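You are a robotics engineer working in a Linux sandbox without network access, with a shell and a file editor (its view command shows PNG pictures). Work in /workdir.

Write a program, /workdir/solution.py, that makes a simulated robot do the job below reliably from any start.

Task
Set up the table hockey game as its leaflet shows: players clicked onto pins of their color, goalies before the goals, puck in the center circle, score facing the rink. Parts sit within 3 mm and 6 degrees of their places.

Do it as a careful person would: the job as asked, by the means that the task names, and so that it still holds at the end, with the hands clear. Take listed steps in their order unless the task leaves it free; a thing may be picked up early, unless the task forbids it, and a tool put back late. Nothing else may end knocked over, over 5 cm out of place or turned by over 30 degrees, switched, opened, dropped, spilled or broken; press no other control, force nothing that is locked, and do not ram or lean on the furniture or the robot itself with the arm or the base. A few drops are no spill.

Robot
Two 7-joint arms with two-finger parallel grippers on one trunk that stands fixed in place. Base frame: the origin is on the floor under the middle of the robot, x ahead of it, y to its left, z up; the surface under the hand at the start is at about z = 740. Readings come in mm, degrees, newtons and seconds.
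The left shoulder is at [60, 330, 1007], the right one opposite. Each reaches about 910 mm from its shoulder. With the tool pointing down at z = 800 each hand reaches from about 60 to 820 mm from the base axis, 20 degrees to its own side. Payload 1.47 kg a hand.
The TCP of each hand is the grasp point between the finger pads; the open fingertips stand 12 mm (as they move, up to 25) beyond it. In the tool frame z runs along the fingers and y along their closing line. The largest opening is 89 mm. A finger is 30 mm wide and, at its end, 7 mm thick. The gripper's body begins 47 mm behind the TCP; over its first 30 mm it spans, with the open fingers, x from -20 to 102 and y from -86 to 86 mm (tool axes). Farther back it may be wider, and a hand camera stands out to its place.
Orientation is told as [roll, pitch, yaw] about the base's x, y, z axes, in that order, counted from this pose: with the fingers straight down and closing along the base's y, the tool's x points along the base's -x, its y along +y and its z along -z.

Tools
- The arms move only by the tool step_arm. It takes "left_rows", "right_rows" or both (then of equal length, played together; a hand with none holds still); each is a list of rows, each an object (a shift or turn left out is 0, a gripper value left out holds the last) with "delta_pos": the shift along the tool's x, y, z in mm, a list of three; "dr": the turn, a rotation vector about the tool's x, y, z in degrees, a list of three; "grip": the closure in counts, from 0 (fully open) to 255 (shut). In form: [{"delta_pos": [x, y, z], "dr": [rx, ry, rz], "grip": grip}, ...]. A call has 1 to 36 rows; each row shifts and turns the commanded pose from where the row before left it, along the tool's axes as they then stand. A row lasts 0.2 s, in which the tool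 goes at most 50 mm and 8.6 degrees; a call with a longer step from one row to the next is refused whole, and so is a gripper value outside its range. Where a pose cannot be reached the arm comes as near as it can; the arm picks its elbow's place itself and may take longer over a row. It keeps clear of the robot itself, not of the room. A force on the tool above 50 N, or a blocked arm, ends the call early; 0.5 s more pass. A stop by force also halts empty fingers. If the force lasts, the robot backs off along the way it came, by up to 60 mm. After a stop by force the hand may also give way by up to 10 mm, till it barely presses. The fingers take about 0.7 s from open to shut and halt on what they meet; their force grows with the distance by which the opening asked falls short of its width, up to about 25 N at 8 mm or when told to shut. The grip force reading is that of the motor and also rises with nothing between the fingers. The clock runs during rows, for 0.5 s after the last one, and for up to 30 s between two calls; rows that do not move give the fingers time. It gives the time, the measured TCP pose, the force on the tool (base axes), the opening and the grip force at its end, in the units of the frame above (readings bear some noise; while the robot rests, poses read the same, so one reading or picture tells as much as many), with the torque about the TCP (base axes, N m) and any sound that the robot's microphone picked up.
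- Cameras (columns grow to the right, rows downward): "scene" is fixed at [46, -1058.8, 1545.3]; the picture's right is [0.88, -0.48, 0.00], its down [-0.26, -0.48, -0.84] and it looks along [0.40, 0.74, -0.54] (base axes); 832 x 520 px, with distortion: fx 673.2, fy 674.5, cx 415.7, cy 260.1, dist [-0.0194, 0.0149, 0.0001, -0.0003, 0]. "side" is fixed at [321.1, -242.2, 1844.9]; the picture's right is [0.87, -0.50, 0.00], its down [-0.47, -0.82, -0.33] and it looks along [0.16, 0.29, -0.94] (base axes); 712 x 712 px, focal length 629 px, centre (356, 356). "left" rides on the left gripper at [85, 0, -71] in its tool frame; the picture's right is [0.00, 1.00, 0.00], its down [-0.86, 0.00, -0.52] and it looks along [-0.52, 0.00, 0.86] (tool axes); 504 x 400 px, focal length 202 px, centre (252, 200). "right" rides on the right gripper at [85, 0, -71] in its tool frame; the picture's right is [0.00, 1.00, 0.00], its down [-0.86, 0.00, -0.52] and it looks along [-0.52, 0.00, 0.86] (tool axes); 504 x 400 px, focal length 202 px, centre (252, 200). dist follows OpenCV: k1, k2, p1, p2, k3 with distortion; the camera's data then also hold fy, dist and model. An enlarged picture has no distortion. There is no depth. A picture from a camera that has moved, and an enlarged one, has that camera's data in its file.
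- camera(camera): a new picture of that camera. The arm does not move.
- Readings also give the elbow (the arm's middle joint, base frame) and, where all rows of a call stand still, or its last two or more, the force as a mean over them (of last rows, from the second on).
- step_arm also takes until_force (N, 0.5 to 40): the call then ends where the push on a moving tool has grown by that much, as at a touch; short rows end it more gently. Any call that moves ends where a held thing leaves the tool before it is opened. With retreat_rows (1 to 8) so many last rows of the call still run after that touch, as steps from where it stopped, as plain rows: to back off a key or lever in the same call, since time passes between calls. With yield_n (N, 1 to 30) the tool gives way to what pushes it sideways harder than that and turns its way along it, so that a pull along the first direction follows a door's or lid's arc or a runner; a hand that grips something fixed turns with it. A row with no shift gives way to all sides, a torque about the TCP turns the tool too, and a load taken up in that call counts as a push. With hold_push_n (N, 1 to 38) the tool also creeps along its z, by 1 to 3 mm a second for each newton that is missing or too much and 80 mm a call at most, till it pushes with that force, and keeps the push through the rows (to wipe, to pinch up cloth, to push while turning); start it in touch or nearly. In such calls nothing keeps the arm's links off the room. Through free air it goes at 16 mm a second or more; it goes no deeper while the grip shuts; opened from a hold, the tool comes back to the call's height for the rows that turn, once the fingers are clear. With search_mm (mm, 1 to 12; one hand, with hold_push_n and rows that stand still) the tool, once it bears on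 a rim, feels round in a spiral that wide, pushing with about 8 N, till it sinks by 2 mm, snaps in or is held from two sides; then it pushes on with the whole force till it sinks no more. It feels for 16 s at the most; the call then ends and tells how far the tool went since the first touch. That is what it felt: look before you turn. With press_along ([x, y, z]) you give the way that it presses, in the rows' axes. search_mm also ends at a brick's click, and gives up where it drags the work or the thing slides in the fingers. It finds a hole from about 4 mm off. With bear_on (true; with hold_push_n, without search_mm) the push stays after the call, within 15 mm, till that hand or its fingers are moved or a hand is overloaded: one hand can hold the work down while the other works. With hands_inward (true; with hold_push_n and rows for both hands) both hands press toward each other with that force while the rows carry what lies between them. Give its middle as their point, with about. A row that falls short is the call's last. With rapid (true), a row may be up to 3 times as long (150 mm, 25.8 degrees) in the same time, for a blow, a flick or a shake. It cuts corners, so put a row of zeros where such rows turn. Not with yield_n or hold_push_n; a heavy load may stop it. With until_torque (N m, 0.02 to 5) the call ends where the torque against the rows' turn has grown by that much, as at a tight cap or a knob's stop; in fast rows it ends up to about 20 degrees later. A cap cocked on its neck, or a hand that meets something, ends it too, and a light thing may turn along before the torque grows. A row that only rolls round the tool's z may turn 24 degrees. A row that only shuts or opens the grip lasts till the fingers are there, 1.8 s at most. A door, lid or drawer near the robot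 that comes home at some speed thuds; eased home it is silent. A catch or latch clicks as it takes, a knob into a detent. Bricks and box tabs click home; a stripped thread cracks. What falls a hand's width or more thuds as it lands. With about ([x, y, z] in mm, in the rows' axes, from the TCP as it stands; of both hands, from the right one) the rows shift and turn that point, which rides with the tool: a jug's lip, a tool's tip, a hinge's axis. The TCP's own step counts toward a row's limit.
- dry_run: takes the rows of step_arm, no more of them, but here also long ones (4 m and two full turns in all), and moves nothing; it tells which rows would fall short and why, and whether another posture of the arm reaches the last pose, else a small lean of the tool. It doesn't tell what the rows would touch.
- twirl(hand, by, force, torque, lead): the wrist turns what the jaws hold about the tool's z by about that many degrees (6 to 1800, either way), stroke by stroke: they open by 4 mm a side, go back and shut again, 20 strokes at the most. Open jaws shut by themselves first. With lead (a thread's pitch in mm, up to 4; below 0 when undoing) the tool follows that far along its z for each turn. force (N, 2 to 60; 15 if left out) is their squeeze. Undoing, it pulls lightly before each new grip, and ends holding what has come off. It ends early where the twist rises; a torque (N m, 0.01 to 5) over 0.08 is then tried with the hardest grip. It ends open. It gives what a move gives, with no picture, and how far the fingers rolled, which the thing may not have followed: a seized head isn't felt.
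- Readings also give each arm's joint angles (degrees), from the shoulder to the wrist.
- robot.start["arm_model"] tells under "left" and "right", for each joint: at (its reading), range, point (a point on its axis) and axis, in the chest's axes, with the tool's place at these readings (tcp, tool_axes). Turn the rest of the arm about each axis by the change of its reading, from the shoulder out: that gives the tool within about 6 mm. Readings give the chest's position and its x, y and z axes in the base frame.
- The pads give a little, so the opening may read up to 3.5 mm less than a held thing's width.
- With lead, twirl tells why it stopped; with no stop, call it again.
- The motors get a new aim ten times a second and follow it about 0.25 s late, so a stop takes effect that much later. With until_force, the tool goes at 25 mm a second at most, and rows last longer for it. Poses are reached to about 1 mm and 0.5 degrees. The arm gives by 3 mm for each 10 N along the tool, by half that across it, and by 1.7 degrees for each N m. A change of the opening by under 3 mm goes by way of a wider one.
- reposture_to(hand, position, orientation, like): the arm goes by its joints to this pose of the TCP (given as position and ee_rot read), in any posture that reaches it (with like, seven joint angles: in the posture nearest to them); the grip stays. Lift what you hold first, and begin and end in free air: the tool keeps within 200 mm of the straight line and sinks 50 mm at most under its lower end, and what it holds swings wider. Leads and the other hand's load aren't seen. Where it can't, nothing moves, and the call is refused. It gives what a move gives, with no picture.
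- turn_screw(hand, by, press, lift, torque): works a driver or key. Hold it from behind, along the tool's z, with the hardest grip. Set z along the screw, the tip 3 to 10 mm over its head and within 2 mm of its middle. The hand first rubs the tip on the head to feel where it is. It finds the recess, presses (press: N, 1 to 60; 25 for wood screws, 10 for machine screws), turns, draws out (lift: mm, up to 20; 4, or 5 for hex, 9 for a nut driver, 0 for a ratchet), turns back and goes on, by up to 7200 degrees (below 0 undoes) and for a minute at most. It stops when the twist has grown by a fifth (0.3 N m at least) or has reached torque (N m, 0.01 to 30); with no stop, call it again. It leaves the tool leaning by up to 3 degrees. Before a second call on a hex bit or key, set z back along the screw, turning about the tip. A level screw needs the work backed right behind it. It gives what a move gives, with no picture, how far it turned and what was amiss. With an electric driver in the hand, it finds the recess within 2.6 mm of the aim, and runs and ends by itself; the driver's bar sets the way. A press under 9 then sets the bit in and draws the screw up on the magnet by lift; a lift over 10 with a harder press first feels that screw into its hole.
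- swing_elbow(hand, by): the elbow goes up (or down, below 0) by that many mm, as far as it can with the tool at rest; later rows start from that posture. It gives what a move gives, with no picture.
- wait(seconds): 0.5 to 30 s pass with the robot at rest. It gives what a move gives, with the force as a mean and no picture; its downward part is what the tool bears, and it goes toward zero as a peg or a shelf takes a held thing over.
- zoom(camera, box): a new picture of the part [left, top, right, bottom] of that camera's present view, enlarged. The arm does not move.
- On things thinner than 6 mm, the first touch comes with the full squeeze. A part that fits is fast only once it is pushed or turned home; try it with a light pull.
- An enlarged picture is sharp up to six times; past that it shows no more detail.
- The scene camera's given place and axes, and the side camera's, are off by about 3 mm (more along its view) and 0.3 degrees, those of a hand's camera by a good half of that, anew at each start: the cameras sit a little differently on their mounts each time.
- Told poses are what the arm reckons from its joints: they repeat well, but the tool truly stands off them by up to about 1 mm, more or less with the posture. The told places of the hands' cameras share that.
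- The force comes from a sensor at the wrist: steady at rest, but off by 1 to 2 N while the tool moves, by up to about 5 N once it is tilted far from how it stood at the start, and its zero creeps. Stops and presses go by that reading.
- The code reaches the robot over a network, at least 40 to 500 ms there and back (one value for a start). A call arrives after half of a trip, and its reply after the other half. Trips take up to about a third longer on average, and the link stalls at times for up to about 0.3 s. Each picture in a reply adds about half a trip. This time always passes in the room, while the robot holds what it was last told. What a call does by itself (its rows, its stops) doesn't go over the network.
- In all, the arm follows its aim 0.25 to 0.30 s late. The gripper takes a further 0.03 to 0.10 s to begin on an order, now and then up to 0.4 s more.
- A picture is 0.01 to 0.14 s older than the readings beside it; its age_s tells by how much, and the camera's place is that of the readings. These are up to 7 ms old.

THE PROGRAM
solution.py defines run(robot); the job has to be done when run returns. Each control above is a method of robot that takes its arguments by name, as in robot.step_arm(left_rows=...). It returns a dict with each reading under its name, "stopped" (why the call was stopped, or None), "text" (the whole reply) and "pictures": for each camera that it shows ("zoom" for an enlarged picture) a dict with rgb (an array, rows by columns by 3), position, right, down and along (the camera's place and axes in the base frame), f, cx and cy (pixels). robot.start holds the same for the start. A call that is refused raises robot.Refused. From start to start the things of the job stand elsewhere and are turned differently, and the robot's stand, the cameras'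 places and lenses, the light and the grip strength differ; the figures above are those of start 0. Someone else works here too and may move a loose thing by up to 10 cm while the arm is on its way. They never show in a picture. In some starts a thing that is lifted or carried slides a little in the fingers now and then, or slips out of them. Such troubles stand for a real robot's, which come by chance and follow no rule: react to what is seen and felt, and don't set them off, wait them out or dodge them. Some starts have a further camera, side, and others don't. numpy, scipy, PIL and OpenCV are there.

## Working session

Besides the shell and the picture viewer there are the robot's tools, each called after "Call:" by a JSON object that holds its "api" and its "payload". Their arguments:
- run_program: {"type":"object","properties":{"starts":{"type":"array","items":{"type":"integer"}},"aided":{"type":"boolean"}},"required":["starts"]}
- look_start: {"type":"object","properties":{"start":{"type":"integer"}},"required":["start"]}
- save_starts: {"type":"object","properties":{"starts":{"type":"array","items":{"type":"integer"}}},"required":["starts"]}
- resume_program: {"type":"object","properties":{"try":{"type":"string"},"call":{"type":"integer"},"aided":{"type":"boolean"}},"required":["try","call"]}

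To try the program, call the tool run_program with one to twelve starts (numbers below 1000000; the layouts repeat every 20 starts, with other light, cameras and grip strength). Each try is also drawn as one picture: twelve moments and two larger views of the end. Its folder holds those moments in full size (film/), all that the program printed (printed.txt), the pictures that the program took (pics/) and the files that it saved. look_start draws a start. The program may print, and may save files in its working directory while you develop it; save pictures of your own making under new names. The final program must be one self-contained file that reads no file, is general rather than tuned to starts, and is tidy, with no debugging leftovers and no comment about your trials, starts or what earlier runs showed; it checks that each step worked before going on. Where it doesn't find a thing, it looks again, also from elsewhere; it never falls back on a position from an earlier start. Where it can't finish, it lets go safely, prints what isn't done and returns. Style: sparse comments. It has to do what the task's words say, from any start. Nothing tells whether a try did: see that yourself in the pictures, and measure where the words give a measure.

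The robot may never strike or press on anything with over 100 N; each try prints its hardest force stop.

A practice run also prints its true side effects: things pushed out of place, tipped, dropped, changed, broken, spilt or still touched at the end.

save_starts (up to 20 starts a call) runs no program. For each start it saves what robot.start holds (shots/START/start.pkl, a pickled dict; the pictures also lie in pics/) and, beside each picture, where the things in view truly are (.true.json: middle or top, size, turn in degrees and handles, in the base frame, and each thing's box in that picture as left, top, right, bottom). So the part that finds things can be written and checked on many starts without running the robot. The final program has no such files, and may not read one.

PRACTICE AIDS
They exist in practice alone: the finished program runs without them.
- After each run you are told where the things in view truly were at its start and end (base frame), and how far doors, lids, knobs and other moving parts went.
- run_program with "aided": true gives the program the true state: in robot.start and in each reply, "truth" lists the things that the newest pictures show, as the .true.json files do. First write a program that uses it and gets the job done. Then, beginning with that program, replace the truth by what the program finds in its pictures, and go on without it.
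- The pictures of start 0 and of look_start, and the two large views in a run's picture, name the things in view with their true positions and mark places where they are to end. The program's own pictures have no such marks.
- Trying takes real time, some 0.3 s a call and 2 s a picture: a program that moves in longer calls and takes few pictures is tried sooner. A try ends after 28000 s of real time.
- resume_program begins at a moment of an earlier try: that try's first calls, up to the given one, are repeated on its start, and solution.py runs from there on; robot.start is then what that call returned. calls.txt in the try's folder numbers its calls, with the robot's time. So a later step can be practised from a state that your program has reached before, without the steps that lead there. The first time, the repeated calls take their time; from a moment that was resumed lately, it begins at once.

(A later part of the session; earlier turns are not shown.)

Call:
{"api": "run_program", "payload": {"starts": [113,117,70,76,61,64], "aided": true}}

```text
start 113: the program ran to its end; ended at 1255 s after 464 calls; force stops 0; side effects: th orange4 broken; picture: runs/036_start113/film.png
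truly, at the start (base frame, mm): toy goal middle [467.0, 85.0, 759.0], turned 79.0 degrees; end screen middle [603.0, 155.0, 778.0], turned -88.0 degrees; scoreboard post middle [620.0, -547.0, 795.0], turned -79.0 degrees; toy goal middle [476.0, -574.0, 759.0], turned 108.0 degrees; end screen middle [553.0, 154.0, 778.0], turned -88.0 degrees; scoreboard post middle [610.0, -492.0, 795.0], turned -79.0 degrees; toy scoreboard middle [737.0, -460.0, 763.0], turned 102.0 degrees; toy puck middle [326.0, 257.0, 745.0], turned 157.0 degrees; purple toy goalie middle [298.0, -116.0, 772.0], turned -6.0 degrees; purple toy skater middle [356.0, 95.0, 772.0], turned -108.0 degrees; purple toy skater middle [292.0, -32.0, 772.0], turned 43.0 degrees; purple toy skater middle [353.0, 185.0, 772.0], turned -43.0 degrees; purple toy skater middle [700.0, 151.0, 772.0], turned 21.0 degrees; purple toy skater middle [434.0, 148.0, 772.0], turned -36.0 degrees; orange toy goalie middle [521.0, -485.0, 772.0], turned -77.0 degrees; orange toy skater middle [260.0, -532.0, 772.0], turned -60.0 degrees
truly, at the end (base frame, mm): toy goal middle [467.0, 85.0, 759.0], turned 79.0 degrees; end screen middle [603.0, 155.0, 778.0], turned -88.0 degrees; scoreboard post middle [586.0, -210.0, 810.0], turned -98.0 degrees; toy goal middle [476.0, -574.0, 759.0], turned 108.0 degrees; end screen middle [553.0, 154.0, 778.0], turned -88.0 degrees; scoreboard post middle [587.0, -130.0, 810.0], turned 91.0 degrees; toy scoreboard middle [586.0, -170.0, 867.0], turned -90.0 degrees; toy puck middle [326.0, 257.0, 745.0], turned 157.0 degrees; purple toy goalie middle [298.0, -116.0, 772.0], turned -6.0 degrees; purple toy skater middle [356.0, 95.0, 772.0], turned -108.0 degrees; purple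 toy skater middle [292.0, -32.0, 772.0], turned 43.0 degrees; purple toy skater middle [353.0, 185.0, 772.0], turned -43.0 degrees; purple toy skater middle [700.0, 151.0, 772.0], turned 21.0 degrees; purple toy skater middle [434.0, 148.0, 772.0], turned -36.0 degrees; orange toy goalie middle [521.0, -485.0, 772.0], turned -77.0 degrees; orange toy skater middle [260.0, -532.0, 772.0], turned -60.0 degrees
Looking again: the post slipped out.
Looking again: the scoreboard slipped out.
Looking again: the fallen scoreboard is not where it was.
Looking again: the fallen scoreboard is not where it was.
Looking again: the fallen orange skater is not where it was.
The game is set up.

start 117: the program ran to its end; ended at 632 s after 263 calls; force stops 0; side effects: none; picture: runs/036_start117/film.png
truly, at the start (base frame, mm): toy goal middle [328.0, 375.0, 759.0], turned -75.0 degrees; end screen middle [631.0, 300.0, 778.0], turned -90.0 degrees; scoreboard post middle [593.0, -369.0, 795.0], turned -91.0 degrees; toy goal middle [720.0, -300.0, 759.0], turned 14.0 degrees; end screen middle [581.0, 300.0, 778.0], turned -90.0 degrees; scoreboard post middle [595.0, -313.0, 795.0], turned -91.0 degrees; toy scoreboard middle [500.0, -409.0, 763.0], turned 80.0 degrees; toy puck middle [719.0, 297.0, 745.0], turned 48.0 degrees; purple toy goalie middle [286.0, 161.0, 772.0], turned -158.0 degrees; purple toy skater middle [328.0, 247.0, 772.0], turned -127.0 degrees; purple toy skater middle [517.0, 309.0, 772.0], turned 42.0 degrees; purple toy skater middle [428.0, 372.0, 772.0], turned 128.0 degrees; purple toy skater middle [435.0, 295.0, 772.0], turned 164.0 degrees; purple toy skater middle [390.0, 242.0, 772.0], turned -33.0 degrees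; orange toy goalie middle [743.0, -372.0, 772.0], turned -98.0 degrees; orange toy skater middle [308.0, -218.0, 772.0], turned -53.0 degrees
truly, at the end (base frame, mm): toy goal middle [328.0, 375.0, 759.0], turned -75.0 degrees; end screen middle [631.0, 300.0, 778.0], turned -90.0 degrees; scoreboard post middle [292.0, 47.0, 790.0], turned 56.0 degrees; toy goal middle [720.0, -300.0, 759.0], turned 14.0 degrees; end screen middle [581.0, 300.0, 778.0], turned -90.0 degrees; scoreboard post middle [586.0, 20.0, 810.0], turned 90.0 degrees; toy scoreboard middle [500.0, -409.0, 763.0], turned 80.0 degrees; toy puck middle [719.0, 297.0, 745.0], turned 48.0 degrees; purple toy goalie middle [286.0, 161.0, 772.0], turned -158.0 degrees; purple toy skater middle [328.0, 247.0, 772.0], turned -127.0 degrees; purple toy skater middle [517.0, 309.0, 772.0], turned 42.0 degrees; purple toy skater middle [428.0, 372.0, 772.0], turned 128.0 degrees; purple toy skater middle [435.0, 295.0, 772.0], turned 164.0 degrees; purple toy skater middle [390.0, 242.0, 772.0], turned -33.0 degrees; orange toy goalie middle [743.0, -372.0, 772.0], turned -98.0 degrees; orange toy skater middle [308.0, -218.0, 772.0], turned -53.0 degrees
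Looking again: the post slipped out.
Looking again: the fallen post could not be gripped.
Looking again: the fallen post could not be gripped.
Looking again: the fallen post could not be gripped.
Looking again: the fallen post could not be gripped.
Looking again: the fallen post could not be gripped.
Not done: post, scoreboard

start 70: the program ran to its end; ended at 970 s after 432 calls; force stops 1, the hardest at 50 N; side effects: none; picture: runs/036_start70/film.png
truly, at the start (base frame, mm): toy goal middle [593.0, 303.0, 759.0], turned -91.0 degrees; end screen middle [774.0, 194.0, 778.0], turned -87.0 degrees; scoreboard post middle [802.0, -390.0, 795.0], turned -92.0 degrees; toy goal middle [636.0, -384.0, 759.0], turned 175.0 degrees; end screen middle [724.0, 191.0, 778.0], turned -87.0 degrees; scoreboard post middle [804.0, -334.0, 795.0], turned -92.0 degrees; toy scoreboard middle [685.0, -433.0, 763.0], turned -90.0 degrees; toy puck middle [426.0, 321.0, 745.0], turned -78.0 degrees; purple toy goalie middle [440.0, -84.0, 772.0], turned -147.0 degrees; purple toy skater middle [434.0, 43.0, 772.0], turned -177.0 degrees; purple toy skater middle [565.0, 221.0, 772.0], turned 1.0 degrees; purple toy skater middle [618.0, 245.0, 772.0], turned -106.0 degrees; purple toy skater middle [460.0, 249.0, 772.0], turned 4.0 degrees; purple toy skater middle [549.0, 160.0, 772.0], turned 84.0 degrees; orange toy goalie middle [527.0, -530.0, 772.0], turned -100.0 degrees; orange toy skater middle [500.0, -462.0, 772.0], turned -47.0 degrees
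truly, at the end (base frame, mm): toy goal middle [593.0, 303.0, 759.0], turned -91.0 degrees; end screen middle [774.0, 194.0, 778.0], turned -87.0 degrees; scoreboard post middle [736.0, -160.0, 810.0], turned 172.0 degrees; toy goal middle [636.0, -384.0, 759.0], turned 175.0 degrees; end screen middle [724.0, 191.0, 778.0], turned -87.0 degrees; scoreboard post middle [737.0, -80.0, 810.0], turned -153.0 degrees; toy scoreboard middle [737.0, -119.0, 867.0], turned -90.0 degrees; toy puck middle [426.0, 321.0, 745.0], turned -78.0 degrees; purple toy goalie middle [440.0, -84.0, 772.0], turned -147.0 degrees; purple toy skater middle [434.0, 43.0, 772.0], turned -177.0 degrees; purple toy skater middle [566.0, 221.0, 772.0], turned 1.0 degrees; purple toy skater middle [618.0, 245.0, 772.0], turned -106.0 degrees; purple toy skater middle [460.0, 249.0, 772.0], turned 4.0 degrees; purple toy skater middle [640.0, 190.0, 772.0], turned -179.0 degrees; orange toy goalie middle [527.0, -530.0, 772.0], turned -100.0 degrees; orange toy skater middle [500.0, -462.0, 772.0], turned -47.0 degrees
Looking again: the post slipped out.
Looking again: the scoreboard slipped out.
The game is set up.

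start 76: the program ran to its end; ended at 858 s after 376 calls; force stops 0; side effects: none; picture: runs/036_start76/film.png
truly, at the start (base frame, mm): toy goal middle [434.0, 270.0, 759.0], turned 166.0 degrees; end screen middle [565.0, 197.0, 778.0], turned -100.0 degrees; scoreboard post middle [673.0, -413.0, 795.0], turned -63.0 degrees; toy goal middle [477.0, -403.0, 759.0], turned -41.0 degrees; end screen middle [516.0, 205.0, 778.0], turned -100.0 degrees; scoreboard post middle [648.0, -363.0, 795.0], turned -63.0 degrees; toy scoreboard middle [558.0, -443.0, 763.0], turned -103.0 degrees; toy puck middle [253.0, 122.0, 745.0], turned 105.0 degrees; purple toy goalie middle [294.0, 56.0, 772.0], turned -25.0 degrees; purple toy skater middle [296.0, -32.0, 772.0], turned -130.0 degrees; purple toy skater middle [286.0, 233.0, 772.0], turned -28.0 degrees; purple toy skater middle [421.0, 174.0, 772.0], turned 164.0 degrees; purple toy skater middle [344.0, 132.0, 772.0], turned -125.0 degrees; purple toy skater middle [573.0, 314.0, 772.0], turned -31.0 degrees; orange toy goalie middle [619.0, -548.0, 772.0], turned -75.0 degrees; orange toy skater middle [267.0, -159.0, 772.0], turned 174.0 degrees
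truly, at the end (base frame, mm): toy goal middle [434.0, 270.0, 759.0], turned 166.0 degrees; end screen middle [565.0, 197.0, 778.0], turned -100.0 degrees; scoreboard post middle [587.0, -160.0, 810.0], turned -128.0 degrees; toy goal middle [477.0, -403.0, 759.0], turned -41.0 degrees; end screen middle [516.0, 204.0, 778.0], turned -99.0 degrees; scoreboard post middle [586.0, -80.0, 810.0], turned 90.0 degrees; toy scoreboard middle [586.0, -120.0, 867.0], turned -90.0 degrees; toy puck middle [253.0, 122.0, 745.0], turned 105.0 degrees; purple toy goalie middle [294.0, 56.0, 772.0], turned -25.0 degrees; purple toy skater middle [296.0, -32.0, 772.0], turned -130.0 degrees; purple toy skater middle [286.0, 233.0, 772.0], turned -28.0 degrees; purple toy skater middle [421.0, 174.0, 772.0], turned 164.0 degrees; purple toy skater middle [344.0, 132.0, 772.0], turned -125.0 degrees; purple toy skater middle [573.0, 314.0, 772.0], turned -31.0 degrees; orange toy goalie middle [619.0, -548.0, 772.0], turned -75.0 degrees; orange toy skater middle [267.0, -159.0, 772.0], turned 174.0 degrees
Looking again: the post slipped out.
Looking again: the fallen post could not be gripped.
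Looking again: the scoreboard slipped out.
The game is set up.

start 61: the program ran to its end; ended at 386 s after 245 calls; force stops 0; side effects: none; picture: runs/036_start61/film.png
truly, at the start (base frame, mm): toy goal middle [454.0, 161.0, 759.0], turned -97.0 degrees; end screen middle [608.0, 241.0, 778.0], turned -85.0 degrees; scoreboard post middle [646.0, -468.0, 795.0], turned -123.0 degrees; toy goal middle [320.0, -517.0, 759.0], turned -119.0 degrees; end screen middle [558.0, 237.0, 778.0], turned -85.0 degrees; scoreboard post middle [677.0, -422.0, 795.0], turned -123.0 degrees; toy scoreboard middle [558.0, -437.0, 763.0], turned -76.0 degrees; toy puck middle [491.0, 256.0, 745.0], turned 79.0 degrees; purple toy goalie middle [298.0, 31.0, 772.0], turned 154.0 degrees; purple toy skater middle [440.0, 274.0, 772.0], turned -108.0 degrees; purple toy skater middle [690.0, 186.0, 772.0], turned -177.0 degrees; purple toy skater middle [389.0, 216.0, 772.0], turned -89.0 degrees; purple toy skater middle [340.0, 264.0, 772.0], turned 26.0 degrees; purple toy skater middle [324.0, 133.0, 772.0], turned -151.0 degrees; orange toy goalie middle [364.0, -406.0, 772.0], turned -94.0 degrees; orange toy skater middle [455.0, -388.0, 772.0], turned 70.0 degrees
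truly, at the end (base frame, mm): toy goal middle [454.0, 161.0, 759.0], turned -97.0 degrees; end screen middle [608.0, 241.0, 778.0], turned -85.0 degrees; scoreboard post middle [535.0, -123.0, 773.0], turned 88.0 degrees; toy goal middle [320.0, -517.0, 759.0], turned -119.0 degrees; end screen middle [558.0, 237.0, 778.0], turned -85.0 degrees; scoreboard post middle [587.0, -80.0, 810.0], turned 89.0 degrees; toy scoreboard middle [558.0, -437.0, 763.0], turned -76.0 degrees; toy puck middle [491.0, 256.0, 745.0], turned 79.0 degrees; purple toy goalie middle [298.0, 31.0, 772.0], turned 154.0 degrees; purple toy skater middle [440.0, 274.0, 772.0], turned -108.0 degrees; purple toy skater middle [690.0, 186.0, 772.0], turned -177.0 degrees; purple toy skater middle [389.0, 216.0, 772.0], turned -89.0 degrees; purple toy skater middle [340.0, 264.0, 772.0], turned 26.0 degrees; purple toy skater middle [324.0, 133.0, 772.0], turned -151.0 degrees; orange toy goalie middle [364.0, -406.0, 772.0], turned -94.0 degrees; orange toy skater middle [455.0, -388.0, 772.0], turned 70.0 degrees
Looking again: the post slipped out.
Not done: post, scoreboard

start 64: the program ran to its end; ended at 853 s after 489 calls; force stops 0; side effects: none; picture: runs/036_start64/film.png
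truly, at the start (base frame, mm): toy goal middle [683.0, 110.0, 759.0], turned 131.0 degrees; end screen middle [573.0, 145.0, 778.0], turned -90.0 degrees; scoreboard post middle [579.0, -514.0, 795.0], turned -98.0 degrees; toy goal middle [739.0, -443.0, 759.0], turned 107.0 degrees; end screen middle [523.0, 145.0, 778.0], turned -90.0 degrees; scoreboard post middle [587.0, -459.0, 795.0], turned -98.0 degrees; toy scoreboard middle [689.0, -550.0, 763.0], turned -160.0 degrees; toy puck middle [341.0, 90.0, 745.0], turned -23.0 degrees; purple toy goalie middle [427.0, 208.0, 772.0], turned 32.0 degrees; purple toy skater middle [628.0, 184.0, 772.0], turned 21.0 degrees; purple toy skater middle [792.0, 157.0, 772.0], turned -10.0 degrees; purple toy skater middle [400.0, 83.0, 772.0], turned 83.0 degrees; purple toy skater middle [291.0, 130.0, 772.0], turned 15.0 degrees; purple toy skater middle [372.0, 186.0, 772.0], turned -3.0 degrees; orange toy goalie middle [346.0, -502.0, 772.0], turned 169.0 degrees; orange toy skater middle [560.0, -610.0, 772.0], turned 109.0 degrees
truly, at the end (base frame, mm): toy goal middle [683.0, 110.0, 759.0], turned 131.0 degrees; end screen middle [573.0, 145.0, 778.0], turned -90.0 degrees; scoreboard post middle [586.0, -210.0, 810.0], turned 84.0 degrees; toy goal middle [739.0, -443.0, 759.0], turned 107.0 degrees; end screen middle [523.0, 145.0, 778.0], turned -90.0 degrees; scoreboard post middle [586.0, -130.0, 810.0], turned 90.0 degrees; toy scoreboard middle [586.0, -170.0, 867.0], turned -90.0 degrees; toy puck middle [341.0, 90.0, 745.0], turned -23.0 degrees; purple toy goalie middle [427.0, 208.0, 772.0], turned 32.0 degrees; purple toy skater middle [628.0, 184.0, 772.0], turned 21.0 degrees; purple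 toy skater middle [792.0, 157.0, 772.0], turned -10.0 degrees; purple toy skater middle [400.0, 83.0, 772.0], turned 83.0 degrees; purple toy skater middle [291.0, 130.0, 772.0], turned 15.0 degrees; purple toy skater middle [372.0, 186.0, 772.0], turned -3.0 degrees; orange toy goalie middle [346.0, -502.0, 772.0], turned 169.0 degrees; orange toy skater middle [560.0, -610.0, 772.0], turned 109.0 degrees
Looking again: the post slipped out.
Looking again: the scoreboard slipped out.
Looking again: the fallen scoreboard is not where it was.
The game is set up.
```

```bash
cd /workdir; grep -E "MOVE|seat|SETBACK|width|read_score|rec (strays|confirm)|FOUND|heard|OPENING" runs/036_start113/trace.txt | cut -c1-220 | sed 's/  */ /g'
```

```text
 83 164.3 read_score 36 0 [ 736.5 -459.6 740.1] yaw 101.4 lean 0.0
 83 164.3 FOUND 27 lacking [] 38s
 83 164.3 MOVE post right cost 0.2 from [ 620.2 -546.7 744.9] yaw 100.3 lean 0.0 to [ 586. -129.6 760.1] yaw -90.1 lean 0.0 depth 20 grip [ 0. 0. 91.9] spin 0 tilt 0 w 9.9 (26, 20) 0s
 87 206.7 rec confirm post v 46 [ 0.5 -0.4 0. ] 0.76
 90 213.7 width 9.7 J [-39 35 22 93 -15 55 68] drift 15
 91 216.0 SETBACK FORCED DROP post 14
 95 225.3 width 0.0 J [-43 -25 23 149 5 68 65] drift 9
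 95 225.3 SETBACK the post slipped out (array([ 314.9, -432.5, 904.1]),)
 105 247.6 rec strays post v 47 [-1.4 0.5 -0. ] 0.46
 105 247.6 rec strays post v 47 [-0.2 -2.3 0. ] 0.36
 105 247.6 rec strays post v 47 [-2.3 -2.1 0. ] 0.34
 105 247.6 rec strays post v 47 [ 1.3 -2.3 0. ] 0.34
 105 247.6 rec strays fallen post v 47 [ 1.1 0.6 -0.8] 0.84
 105 247.6 rec strays fallen orange skater v 47 [ 0.4 -1. -0.7] 0.32
 105 247.6 rec strays fallen orange skater v 47 [ 0.2 -0.7 -0.1] 0.23
 105 247.6 rec strays fallen orange skater v 47 [-1.8 -0.7 2. ] 0.32
 105 247.6 rec strays fallen orange skater v 47 [-2.1 1.5 -0.9] 0.33
 105 247.6 rec strays fallen orange skater v 47 [ 0.5 -0.7 -0.5] 0.42
 105 247.6 rec strays fallen orange skater v 47 [-0.2 -2.2 -1.2] 0.30
 105 247.6 rec strays fallen orange skater v 47 [ -2.8 -3. 178.1] 0.19
 105 247.6 rec strays fallen orange skater v 47 [ 3.5 0.8 -0.8] 0.22
 105 247.6 read_score 6 0 [ 736.5 -459.6 740.1] yaw 101.4 lean 0.0
 105 247.6 FOUND 27 lacking [] 11s
 105 247.6 MOVE post right cost 0.0 from [ 609.5 -491.7 744.9] yaw 100.3 lean 0.0 to [ 586. -129.6 760.1] yaw -90.1 lean 0.0 depth 20 grip [ 0. 0. 91.9] spin -180 tilt 0 w 9.9 (26, 20) 0s
 107 268.6 rec confirm post v 53 [ 0.2 -0.3 0. ] 0.82
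 110 275.9 width 9.7 J [ -18 28 2 102 -1 50 -116] drift 1
 123 305.1 seat True [ 0.8 -0.1 -0. ] 9.7
 126 308.6 MOVE fallen post right cost 3.2 from [ 338. -487.9 740. ] yaw 167.8 lean 0.0 to [ 447.4 -495. 790.1] yaw 19.1 lean 90.0 depth 0 grip [25. 0. 26.9] spin -180 tilt 0 w 9.9 (26, 20) 0s
 128 315.5 rec confirm fallen post v 58 [ -0.7 -0.2 180. ] 0.81
 128 315.5 MOVE fallen post right cost 3.2 from [ 337.3 -488.2 740. ] yaw -12.2 lean 0.0 to [ 447.4 -495. 790.1] yaw -160.9 lean 90.0 depth 0 grip [-25. 0. 26.9] spin 0 tilt 0 w 9.9 (26, 20) 0s
 130 318.5 rec confirm fallen post v 59 [ 1.3 -0. -180. ] 0.79
 130 318.5 MOVE fallen post right cost 3.2 from [ 338.5 -488.2 740. ] yaw 167.9 lean 0.0 to [ 447.4 -495. 790.1] yaw 19.1 lean 90.0 depth 0 grip [25. 0. 26.9] spin -180 tilt 0 w 9.9 (26, 20) 0s
 132 321.6 rec confirm fallen post v 60 [ -1. 0.3 180. ] 0.80
 132 321.6 MOVE fallen post right cost 3.2 from [ 337.5 -487.9 740. ] yaw -12.2 lean 0.0 to [ 447.4 -495. 790.1] yaw -160.9 lean 90.0 depth 0 grip [-25. 0. 26.9] spin 0 tilt 0 w 9.9 (26, 20) 0s
 134 324.6 rec confirm fallen post v 61 [ 1.2 -0.5 -180. ] 0.81
 134 324.6 MOVE fallen post right cost 3.2 from [ 338.7 -488.4 740. ] yaw 167.9 lean 0.0 to [ 447.4 -495. 790.1] yaw 19.1 lean 90.0 depth 0 grip [25. 0. 26.9] spin -180 tilt 0 w 9.9 (26, 20) 0s
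 136 327.6 rec confirm fallen post v 62 [-0.2 0.2 -0. ] 0.79
 139 335.4 width 9.9 J [-14 -6 -19 164 -5 22 164] drift 5
 145 355.2 seat True [ 0.6 0.3 -0.9] 9.7
 157 379.0 rec strays post v 64 [0.1 0. 0. ] 0.53
 157 379.0 read_score 6 0 [ 736.5 -459.6 740.1] yaw 101.4 lean 0.0
 157 379.0 FOUND 27 lacking [] 1s
 157 379.0 MOVE post right cost 0.0 from [ 447.5 -499.9 740. ] yaw 0.0 lean 0.0 to [ 585.8 -210.1 760.1] yaw -90.1 lean 0.0 depth 20 grip [ 0. 0. 91.9] spin -90 tilt 0 w 9.9 (26, 20) 0s
 159 391.8 rec confirm post v 70 [0.1 0.1 0. ] 0.56
 162 399.2 width 9.9 J [ -9 4 -14 137 2 39 -115] drift 1
 176 426.9 seat True [ 0.9 0.1 -0.3] 9.9
 179 430.5 MOVE scoreboard right cost 0.0 from [ 736.5 -459.6 740.1] yaw 101.4 lean 0.0 to [ 585.6 -170.2 844.1] yaw -90.0 lean 0.0 depth 16 grip [ 0. 0. 44.] spin 0 tilt 0 w 22.0 (38, 32) 0s
 181 436.4 rec confirm scoreboard v 75 [ 0.5 -0.2 0.2] 0.86
 184 443.5 width 22.0 J [ -4 58 -13 61 12 62 62] drift 12
 185 445.7 SETBACK FORCED DROP scoreboard -48
 189 459.8 width 0.0 J [-19 14 6 124 -11 90 -98] drift 1
 189 459.8 SETBACK the scoreboard slipped out (array([ 326. , -435.5, 854.9]),)
 199 477.9 rec strays fallen scoreboard v 76 [-2.4 1.2 -0.8] 0.79
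 199 477.9 rec strays fallen scoreboard v 76 [ 0.1 -1.7 0.3] 0.50
 199 477.9 rec strays fallen scoreboard v 76 [-3. 0.3 0.1] 1.00
 199 477.9 rec strays fallen scoreboard v 76 [-2.7 1.4 -0.2] 0.52
 199 477.9 rec strays fallen scoreboard v 76 [-2.7 -1.7 -0.9] 0.74
 199 477.9 rec strays fallen scoreboard v 76 [-3. 0.4 0. ] 1.00
 199 477.9 rec strays fallen scoreboard v 76 [-2.5 1.4 -0.2] 0.52
 199 477.9 rec strays fallen scoreboard v 76 [ 1. -3.1 -11.2] 0.54
 199 477.9 read_score 6 1 [ 517.6 -211.9 756. ] yaw 0.1 lean 0.0
 199 477.9 FOUND 27 lacking [] 5s
 199 477.9 MOVE fallen orange skater right cost 13.9 from [ 433.9 -405.3 740.1] yaw 50.1 lean 0.0 to [ 448.4 -478. 740.1] yaw -90.0 lean 0.0 depth 0 grip [-26. -0.6 28. ] spin 0 tilt 0 w 22.4 (38, 32) 1s
 201 490.6 rec confirm fallen orange skater v 82 [ 0.4 -0.3 0.3] 0.41
 204 497.8 width 21.6 J [-80 12 62 149 -25 28 133] drift 24
 210 515.2 seat True [-0.6 -0.9 0.9] 21.6
 222 535.7 rec strays fallen orange skater v 84 [0.5 1.4 2. ] 0.32
 222 535.7 rec strays fallen orange skater v 84 [ 2.5 1. -0.9] 0.27
 222 535.7 rec strays fallen orange skater v 84 [-0.4 0.3 0.3] 0.22
 222 535.7 rec strays fallen orange skater v 84 [-0.3 1.4 2.3] 0.35
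 222 535.7 rec strays fallen orange skater v 84 [ 2.1 0.3 -2.3] 0.19
 222 535.7 rec strays fallen orange skater v 84 [0.1 1.1 2.4] 0.36
 222 535.7 rec strays fallen orange skater v 84 [-0.9 0.4 3.4] 0.20
 222 535.7 rec strays fallen orange skater v 84 [-0.2 1.1 -0.7] 0.27
 222 535.7 read_score 6 1 [ 517.6 -211.9 756. ] yaw 0.1 lean 0.0
 222 535.7 FOUND 27 lacking [] 12s
 222 535.7 MOVE fallen scoreboard right cost 3.8 from [ 517.6 -211.9 756. ] yaw 0.1 lean 0.0 to [ 354. -443.7 800.1] yaw 19.2 lean 90.0 depth 0 grip [27. 0. 27.2] spin -180 tilt 0 w 46.0 (62, 56) 1s
 224 556.9 rec confirm fallen scoreboard v 90 [3.7 3.4 1. ] 0.32
 224 556.9 SETBACK the fallen scoreboard is not where it was (array([ 517.6, -211.9, 767.1]),)
 234 577.1 rec strays fallen scoreboard v 91 [-2.5 3.2 0.8] 0.57
 234 577.1 FOUND 26 lacking ['scoreboard'] 6s
 234 577.1 MOVE fallen orange skater right cost 4.5 from [ 442.6 -477.1 740. ] yaw -89.7 lean 0.0 to [ 296.1 -428.1 772.1] yaw 19.2 lean 90.0 depth 0 grip [18.2 -2.1 30.6] spin 0 tilt 45 w 18.4 (34, 28) 1s
 236 594.5 rec confirm fallen orange skater v 97 [ 0.5 -0.4 -0.2] 0.36
 239 601.8 width 27.9 J [ -47 31 7 115 32 69 -150] drift 3
 244 615.7 seat False [-0.3 -0.4 25.8] 27.5
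 245 616.9 width 27.5 J [-50 -6 -10 158 43 62 28] drift 1
 250 625.4 seat True [ 0.3 -0.1 0. ] 27.5
 253 637.7 step_arm {} [295.3, -434.4, 1049.7] [0.4, 0.1, 0.7] 88.9 heard: crash
 263 653.4 rec strays fallen orange skater v 100 [ 2.6 -0.2 -5.4] 0.21
 263 653.4 rec strays fallen orange skater v 100 [ 1.6 -0.4 1. ] 0.21
 263 653.4 rec strays fallen orange skater v 100 [ -4.6 -5.9 -178.1] 0.20
 263 653.4 rec strays fallen orange skater v 100 [ 4.1 2.1 -3.3] 0.23
 263 653.4 rec strays fallen orange skater v 100 [ -2.2 -4.8 178.9] 0.22
 263 653.4 rec strays fallen scoreboard v 100 [ -2.5 -0.5 -178.3] 0.68
 263 653.4 rec strays fallen scoreboard v 100 [ -4.9 0.3 -179.9] 0.94
 263 653.4 rec strays fallen scoreboard v 100 [-2.3 -0.4 1.9] 0.65
 263 653.4 rec strays fallen scoreboard v 100 [ -3. 0.3 -180. ] 0.94
 263 653.4 rec strays fallen scoreboard v 100 [2.6 0.4 0. ] 0.75
 263 653.4 rec strays fallen scoreboard v 100 [ 0.6 -0.1 1.2] 0.48
 263 653.4 rec strays fallen scoreboard v 100 [ 1.5 0.4 180. ] 0.74
 263 653.4 read_score 6 1 [ 518.8 -211.9 756. ] yaw 0.1 lean 0.0
 263 653.4 FOUND 26 lacking ['orange skater'] 18s
 263 653.4 MOVE fallen scoreboard left cost 6.2 from [ 518.8 -211.9 756. ] yaw 0.1 lean 0.0 to [ 282.6 -192.2 800.1] yaw -160.8 lean 90.0 depth 0 grip [-32.6 0. 29.8] spin -180 tilt 30 w 46.0 (62, 56) 1s
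 267 687.3 rec confirm fallen scoreboard v 106 [-6.5 -3.7 0.1] 0.26
 267 687.3 SETBACK the fallen scoreboard is not where it was (array([ 518.8, -211.9, 767. ]),)
 278 715.6 rec strays fallen scoreboard v 107 [-1.6 3. 0.2] 0.62
 278 715.6 rec strays fallen scoreboard v 107 [ 1.1 3.4 -0.1] 0.49
 278 715.6 FOUND 25 lacking ['orange skater', 'scoreboard'] 19s
 336 833.9 rec strays fallen scoreboard v 113 [-2.3 2.6 3.9] 0.93
 336 833.9 rec strays fallen scoreboard v 113 [ 0.4 -0.5 -1.2] 0.84
 336 833.9 rec strays fallen scoreboard v 113 [ -6. -1.6 178.7] 0.66
 336 833.9 read_score 36 2 FLIP [ 311.3 -434.6 740.2] yaw -86.1 lean 0.0
 336 833.9 FOUND 26 lacking ['orange skater'] 116s
 336 833.9 MOVE fallen scoreboard right cost 1.6 from [ 311.3 -434.6 740.2] yaw -86.1 lean 0.0 to [ 425.5 -445.1 800.1] yaw 19.2 lean 90.0 depth 0 grip [28.9 -0. 27.5] spin -180 tilt 10 w 46.0 (62, 56) 1s
 340 875.3 rec confirm fallen scoreboard v 149 [0.5 0.8 0.4] 0.91
 343 883.1 width 46.0 J [-56 -5 26 160 20 31 38] drift 4
 348 898.5 seat True [-0.2 0.3 0.6] 46.0
 360 920.8 rec strays fallen orange skater v 151 [-0.2 0.7 -1.5] 0.23
 360 920.8 rec strays fallen scoreboard v 151 [0. 0.4 0.9] 0.78
 360 920.8 rec strays fallen scoreboard v 151 [ 0. -2.6 -5.8] 0.78
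 360 920.8 read_score 6 4 [ 425.6 -455.8 740. ] yaw 0.9 lean 0.0
 360 920.8 FOUND 27 lacking [] 12s
 364 949.6 read_score 8 5 FLIP [ 425.6 -455.8 740. ] yaw -179.1 lean 0.0
 364 949.6 MOVE fallen orange skater right cost 6.8 from [ 461.9 -274.5 756. ] yaw -76.8 lean 0.0 to [ 299.3 -355.2 772.1] yaw 19.2 lean 90.0 depth 0 grip [17.2 -0. 31. ] spin -180 tilt 40 w 26.8 (43, 37) 1s
 366 955.4 rec confirm fallen orange skater v 159 [ 5. 2. 173.7] 0.06
 366 955.4 SETBACK the fallen orange skater is not where it was (array([ 460.5, -275. , 770.1]),)
 376 978.0 rec strays fallen orange skater v 160 [-4.9 -0.7 6.2] 0.19
 376 978.0 rec strays fallen orange skater v 160 [-2.8 -1.4 7.7] 0.20
 376 978.0 read_score 6 5 [ 425.6 -455.8 740. ] yaw -179.1 lean 0.0
 376 978.0 FOUND 26 lacking ['orange skater'] 10s
 376 978.0 MOVE fallen scoreboard right cost 8.5 from [ 425.6 -455.8 740. ] yaw -179.1 lean 0.0 to [ 447.6 -170.2 756.1] yaw -60.0 lean 0.0 depth 0 grip [ 10. 0. 100.] spin 0 tilt 0 w 22.1 (38, 32) 1s
 379 999.8 rec confirm fallen scoreboard v 166 [-0.4 -0.2 -0.7] 0.95
 382 1006.8 width 22.0 J [-48 -6 29 146 5 39 -23] drift 5
 387 1019.7 seat True [ 0.1 -0.1 0.2] 22.0
 399 1040.0 rec strays fallen scoreboard v 168 [-2.3 3. 0.1] 0.55
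 399 1040.0 rec strays fallen scoreboard v 168 [ -0.7 1.6 -179.5] 0.92
 399 1040.0 rec strays fallen scoreboard v 168 [ -0.7 1.6 -179.5] 0.90
 399 1040.0 read_score 6 4 [ 447.9 -171.6 756. ] yaw -59.5 lean 0.0
 399 1040.0 FOUND 26 lacking ['orange skater'] 14s
 403 1067.6 read_score 8 5 FLIP [ 447.9 -171.6 756. ] yaw -59.5 lean 0.0
 403 1067.6 MOVE fallen scoreboard right cost 4.5 from [ 447.9 -171.6 756. ] yaw -59.5 lean 0.0 to [ 293.6 -352.2 763.1] yaw 19.2 lean 90.0 depth 0 grip [19.2 0. 96.2] spin 0 tilt 45 w 22.1 (38, 32) 1s
 405 1074.0 rec confirm fallen scoreboard v 176 [ 0.5 0.1 -0.4] 0.99
 408 1081.0 width 22.0 J [ -10 17 12 121 37 71 -140] drift 3
 413 1096.9 seat True [ 0.7 -0.3 0.9] 22.0
 425 1123.2 rec strays fallen orange skater v 178 [-4.6 2. 6.8] 0.40
 425 1123.2 read_score 6 0 [ 293.4 -412.4 740. ] yaw -89.5 lean 0.0
 425 1123.2 FOUND 27 lacking [] 10s
 429 1147.2 read_score 8 0 [ 293.4 -412.4 740. ] yaw -89.5 lean 0.0
 429 1147.2 MOVE scoreboard right cost 0.0 from [ 293.4 -412.4 740. ] yaw -89.5 lean 0.0 to [ 585.6 -170.2 844.1] yaw -90.0 lean 0.0 depth 16 grip [ 0. 0. 44.] spin -180 tilt 0 w 22.0 (38, 32) 0s
 432 1157.5 rec confirm scoreboard v 186 [ 0.5 0.4 -0.1] 0.97
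 435 1164.9 width 22.0 J [-41 -22 28 173 22 29 56] drift 22
 440 1178.4 seat True [ 1.2 1.1 -0.3] 22.0
 453 1204.0 read_score 6 0 [ 585.5 -170.2 844.1] yaw -90.0 lean 0.0
 453 1204.0 FOUND 26 lacking ['orange skater'] 10s
 463 1236.9 rec strays fallen orange skater v 195 [-0.5 -2.7 -1.1] 0.19
 463 1236.9 rec strays fallen orange skater v 195 [ 3.9 2.5 -171.1] 0.22
 463 1236.9 rec strays fallen orange skater v 195 [ -4.1 3.5 178.2] 0.21
 463 1236.9 read_score 6 0 [ 585.5 -170.2 844.1] yaw -90.0 lean 0.0
 463 1236.9 FOUND 26 lacking ['orange skater'] 11s
```

```bash
cd /workdir; grep -E "MOVE|seat|SETBACK|width|step_arm|rec (confirm)|FOUND|heard|OPENING" runs/036_start117/trace.txt | cut -c1-200 | sed 's/  */ /g' | tail -n +8 | head -50; echo; grep -B6 -A3 -E "50 N|too high|force on the tool (rose|exceed)" runs/036_start70/trace.txt | cut -c1-330 | head -30
```

```text
 104 234.8 SETBACK RINK MOVED [ 2.9 2.9 0. 0. -0. -0.3]
 104 234.8 FOUND 27 lacking [] 1s
 108 252.0 MOVE post right cost 0.0 from [ 593.8 -314. 745. ] yaw 88.4 lean 0.0 to [587.6 21.8 760.1] yaw -90.2 lean 0.0 depth 20 grip [ 0. 0. 91.9] spin -180 tilt 0 w 9.9 (26, 20) 0s
 110 258.1 rec confirm post v 55 [0.4 1.1 0. ] 0.82
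 113 264.6 width 9.6 J [ 7 21 -6 112 3 47 -89] drift 3
 117 279.8 step_arm {'until_force': 3} [588.2, 9.6, 871.9] [-0.6, -0.3, 0.3] 9.6 stopped in row 16 (right hand): FORCE got
 126 291.6 step_arm {'until_force': 9} [586.7, 20.6, 851.9] [-0.2, -0.9, 0.2] 9.6 stopped in row 11 (right hand): FORCE got
 126 291.6 seat True [0.4 0.6 0.1] 9.6
 129 294.7 MOVE fallen post right cost 1.4 from [ 425.5 -428.2 740. ] yaw -90.5 lean 0.0 to [289.6 49.9 790.1] yaw -78.3 lean 90.0 depth 0 grip [27.2 0. 29.2] spin -180 tilt 10 w 9.9 (26, 20) 1s
 131 301.4 rec confirm fallen post v 60 [0.2 1.1 0.2] 0.88
 134 307.9 width 9.9 J [ 28 15 -48 142 35 37 41] drift 17
 140 325.0 step_arm {'until_force': 3} [313.8, 35.9, 816.3] [0.1, -0.2, 0.4] 9.9 stopped in row 12 (right hand): FORCE got
 140 325.0 seat True [-1. 0.7 -1. ] 9.9
 152 346.0 FOUND 27 lacking [] 2s
 152 346.0 MOVE fallen post right cost 1.4 from [427.3 -89.8 756. ] yaw 179.8 lean 0.0 to [289.6 49.9 790.1] yaw 101.7 lean 90.0 depth 0 grip [-27.2 0. 29.2] spin 0 tilt 10 w 9.9 (26, 20) 2s
 154 356.9 rec confirm fallen post v 68 [-3.1 1.2 0.1] 0.45
 154 356.9 MOVE fallen post right cost 1.4 from [424.1 -88.6 756. ] yaw 179.9 lean 0.0 to [289.6 49.9 790.1] yaw 101.7 lean 90.0 depth 0 grip [-27.2 0. 29.2] spin 0 tilt 10 w 9.9 (26, 20) 2s
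 156 361.0 rec confirm fallen post v 69 [-2.8 -1.4 -0. ] 0.49
 156 361.0 MOVE fallen post right cost 1.4 from [421.3 -90. 756. ] yaw 179.8 lean 0.0 to [289.6 49.9 790.1] yaw 101.7 lean 90.0 depth 0 grip [-27.2 0. 29.2] spin 0 tilt 10 w 9.9 (26, 20) 2s
 158 365.2 rec confirm fallen post v 70 [-0.1 0.2 -0. ] 0.49
 161 371.9 width 0.0 J [ 36 20 -6 122 10 47 22] drift 3
 163 375.0 SETBACK the fallen post could not be gripped (array([421.2, -89.9, 761. ]),)
 173 392.6 FOUND 27 lacking [] 0s
 173 392.6 MOVE fallen post left cost 1.6 from [417.7 -88.4 755.9] yaw 179.8 lean 0.0 to [289.4 -21.1 790.1] yaw 101.7 lean 90.0 depth 0 grip [-27.2 0. 29.2] spin 0 tilt 10 w 9.9 (26, 20) 2s
 177 411.1 rec confirm fallen post v 77 [ 2.7 -0.6 0.3] 0.46
 180 417.7 width 0.0 J [-94 -54 124 91 52 72 15] drift 43
 182 421.1 SETBACK the fallen post could not be gripped (array([420.4, -89. , 760.9]),)
 192 438.7 FOUND 27 lacking [] 0s
 192 438.7 MOVE fallen post left cost 3.0 from [416.8 -89.5 755.8] yaw -179.9 lean 0.0 to [289.4 -16.1 790.1] yaw 101.7 lean 90.0 depth 0 grip [-31.4 -0. 31.3] spin -180 tilt 30 w 9.9 (26, 20) 2s
 196 460.0 rec confirm fallen post v 84 [-3.7 -0.9 -0. ] 0.49
 196 460.0 MOVE fallen post left cost 1.8 from [413.1 -90.4 755.8] yaw -179.9 lean 0.0 to [289.4 -21.1 790.1] yaw -78.3 lean 90.0 depth 0 grip [27.2 0. 29.2] spin -180 tilt 10 w 9.9 (20, 20) 2s
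 198 466.1 rec confirm fallen post v 85 [ 3.7 1.7 180. ] 0.46
 198 466.1 MOVE fallen post left cost 2.4 from [416.8 -88.7 755.9] yaw 0.0 lean 0.0 to [289.4 -21.1 790.1] yaw 101.7 lean 90.0 depth 0 grip [-27.2 0. 29.2] spin 0 tilt 10 w 9.9 (20, 20) 2s
 200 470.8 rec confirm fallen post v 86 [ 4.8 -1.2 -179.9] 0.45
 200 470.8 MOVE fallen post left cost 3.0 from [421.6 -89.9 755.9] yaw -179.9 lean 0.0 to [289.4 -16.1 790.1] yaw 101.7 lean 90.0 depth 0 grip [-31.4 -0. 31.3] spin -180 tilt 30 w 9.9 (26, 20) 2s
 202 476.6 rec confirm fallen post v 87 [-3. 1. -0.] 0.48
 202 476.6 MOVE fallen post left cost 2.9 from [418.6 -88.9 755.9] yaw -179.9 lean 0.0 to [289.4 -21.1 790.1] yaw -78.3 lean 90.0 depth 0 grip [27.2 0. 29.2] spin -180 tilt 10 w 9.9 (20, 20) 2s
 204 482.9 rec confirm fallen post v 88 [ 2.6 -1.4 0. ] 0.44
 207 489.4 width 0.0 J [ 42 25 12 118 -25 33 -107] drift 9
 209 492.7 SETBACK the fallen post could not be gripped (array([421.2, -90.3, 760.9]),)
 219 510.4 FOUND 27 lacking [] 0s
 219 510.4 MOVE fallen post left cost 3.0 from [425.1 -89.4 755.8] yaw 180.0 lean 0.0 to [289.4 -16.1 790.1] yaw 101.7 lean 90.0 depth 0 grip [-31.4 -0. 31.3] spin -180 tilt 30 w 9.9 (26, 20) 3s
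 222 527.6 rec confirm fallen post v 95 [ 3.8 -1. 0.1] 0.52
 222 527.6 MOVE fallen post left cost 3.0 from [428.9 -90.4 755.8] yaw -180.0 lean 0.0 to [289.4 -16.1 790.1] yaw 101.7 lean 90.0 depth 0 grip [-31.4 -0. 31.3] spin -180 tilt 30 w 9.9 (26, 20) 3s
 224 532.7 rec confirm fallen post v 96 [ 0.3 1.3 -0. ] 0.50
 227 539.4 width 0.0 J [ 22 57 27 67 -3 82 -136] drift 21
 229 542.5 SETBACK the fallen post could not be gripped (array([429.2, -89. , 760.8]),)
 239 560.1 FOUND 27 lacking [] 0s
 239 560.1 MOVE fallen post right cost 4.9 from [427.4 -89.4 755.7] yaw -180.0 lean 0.0 to [289.4 -16.1 790.1] yaw 101.7 lean 90.0 depth 0 grip [-31.4 -0. 31.3] spin -180 tilt 30 w 9.9 (26, 20) 3s
 244 585.4 rec confirm fallen post v 103 [ 2. 0.8 -0.1] 0.51

 238  461.7   fit verify post v 107 [-0.2  0.3 -0.  -0.   0.   0. ] 0.68
 238  461.7   fit measure_rink rink v 107 [-0.4  0.  -0.  -0.  -0.   0. ] 0.82
 238  461.7 MOVE scoreboard right cost 3.6 from [ 686.4 -432.4  739.5] yaw -90.0 lean 0.0 to [ 736.  -119.2  844.1] yaw -89.7 lean 0.0 depth 16 grip [ 5.5  0.  42.5] spin 0 tilt 30 w 22.0 (38, 32) 0s
 240  468.1   rec confirm scoreboard v 108 [-1.4 -0.   0. ] 0.75
 243  474.0   width 22.0 J [ -28   54   15   71   18   67 -117] drift 12
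 244  476.0 SETBACK FORCED DROP scoreboard 48
 246  488.9     step_arm {} [516.5, 91.7, 808.0] [-3.1, -0.8, 1.1] 22.0 stopped in row 11 (right hand): the force on the tool passed its limit at 50 N (the readings are from after the stop); the commanded pose is now the measured one
 249  494.1   width 0.0 J [ 26  45  -1  79  54  81 169] drift 1
 249  494.1 SETBACK the scoreboard slipped out (array([516.3,  91.9, 877.4]),)
 261  524.9   fit <genexpr> rink v 109 [ 1.6  1.  -0.  -0.  -0.  -0.1] 0.32
```

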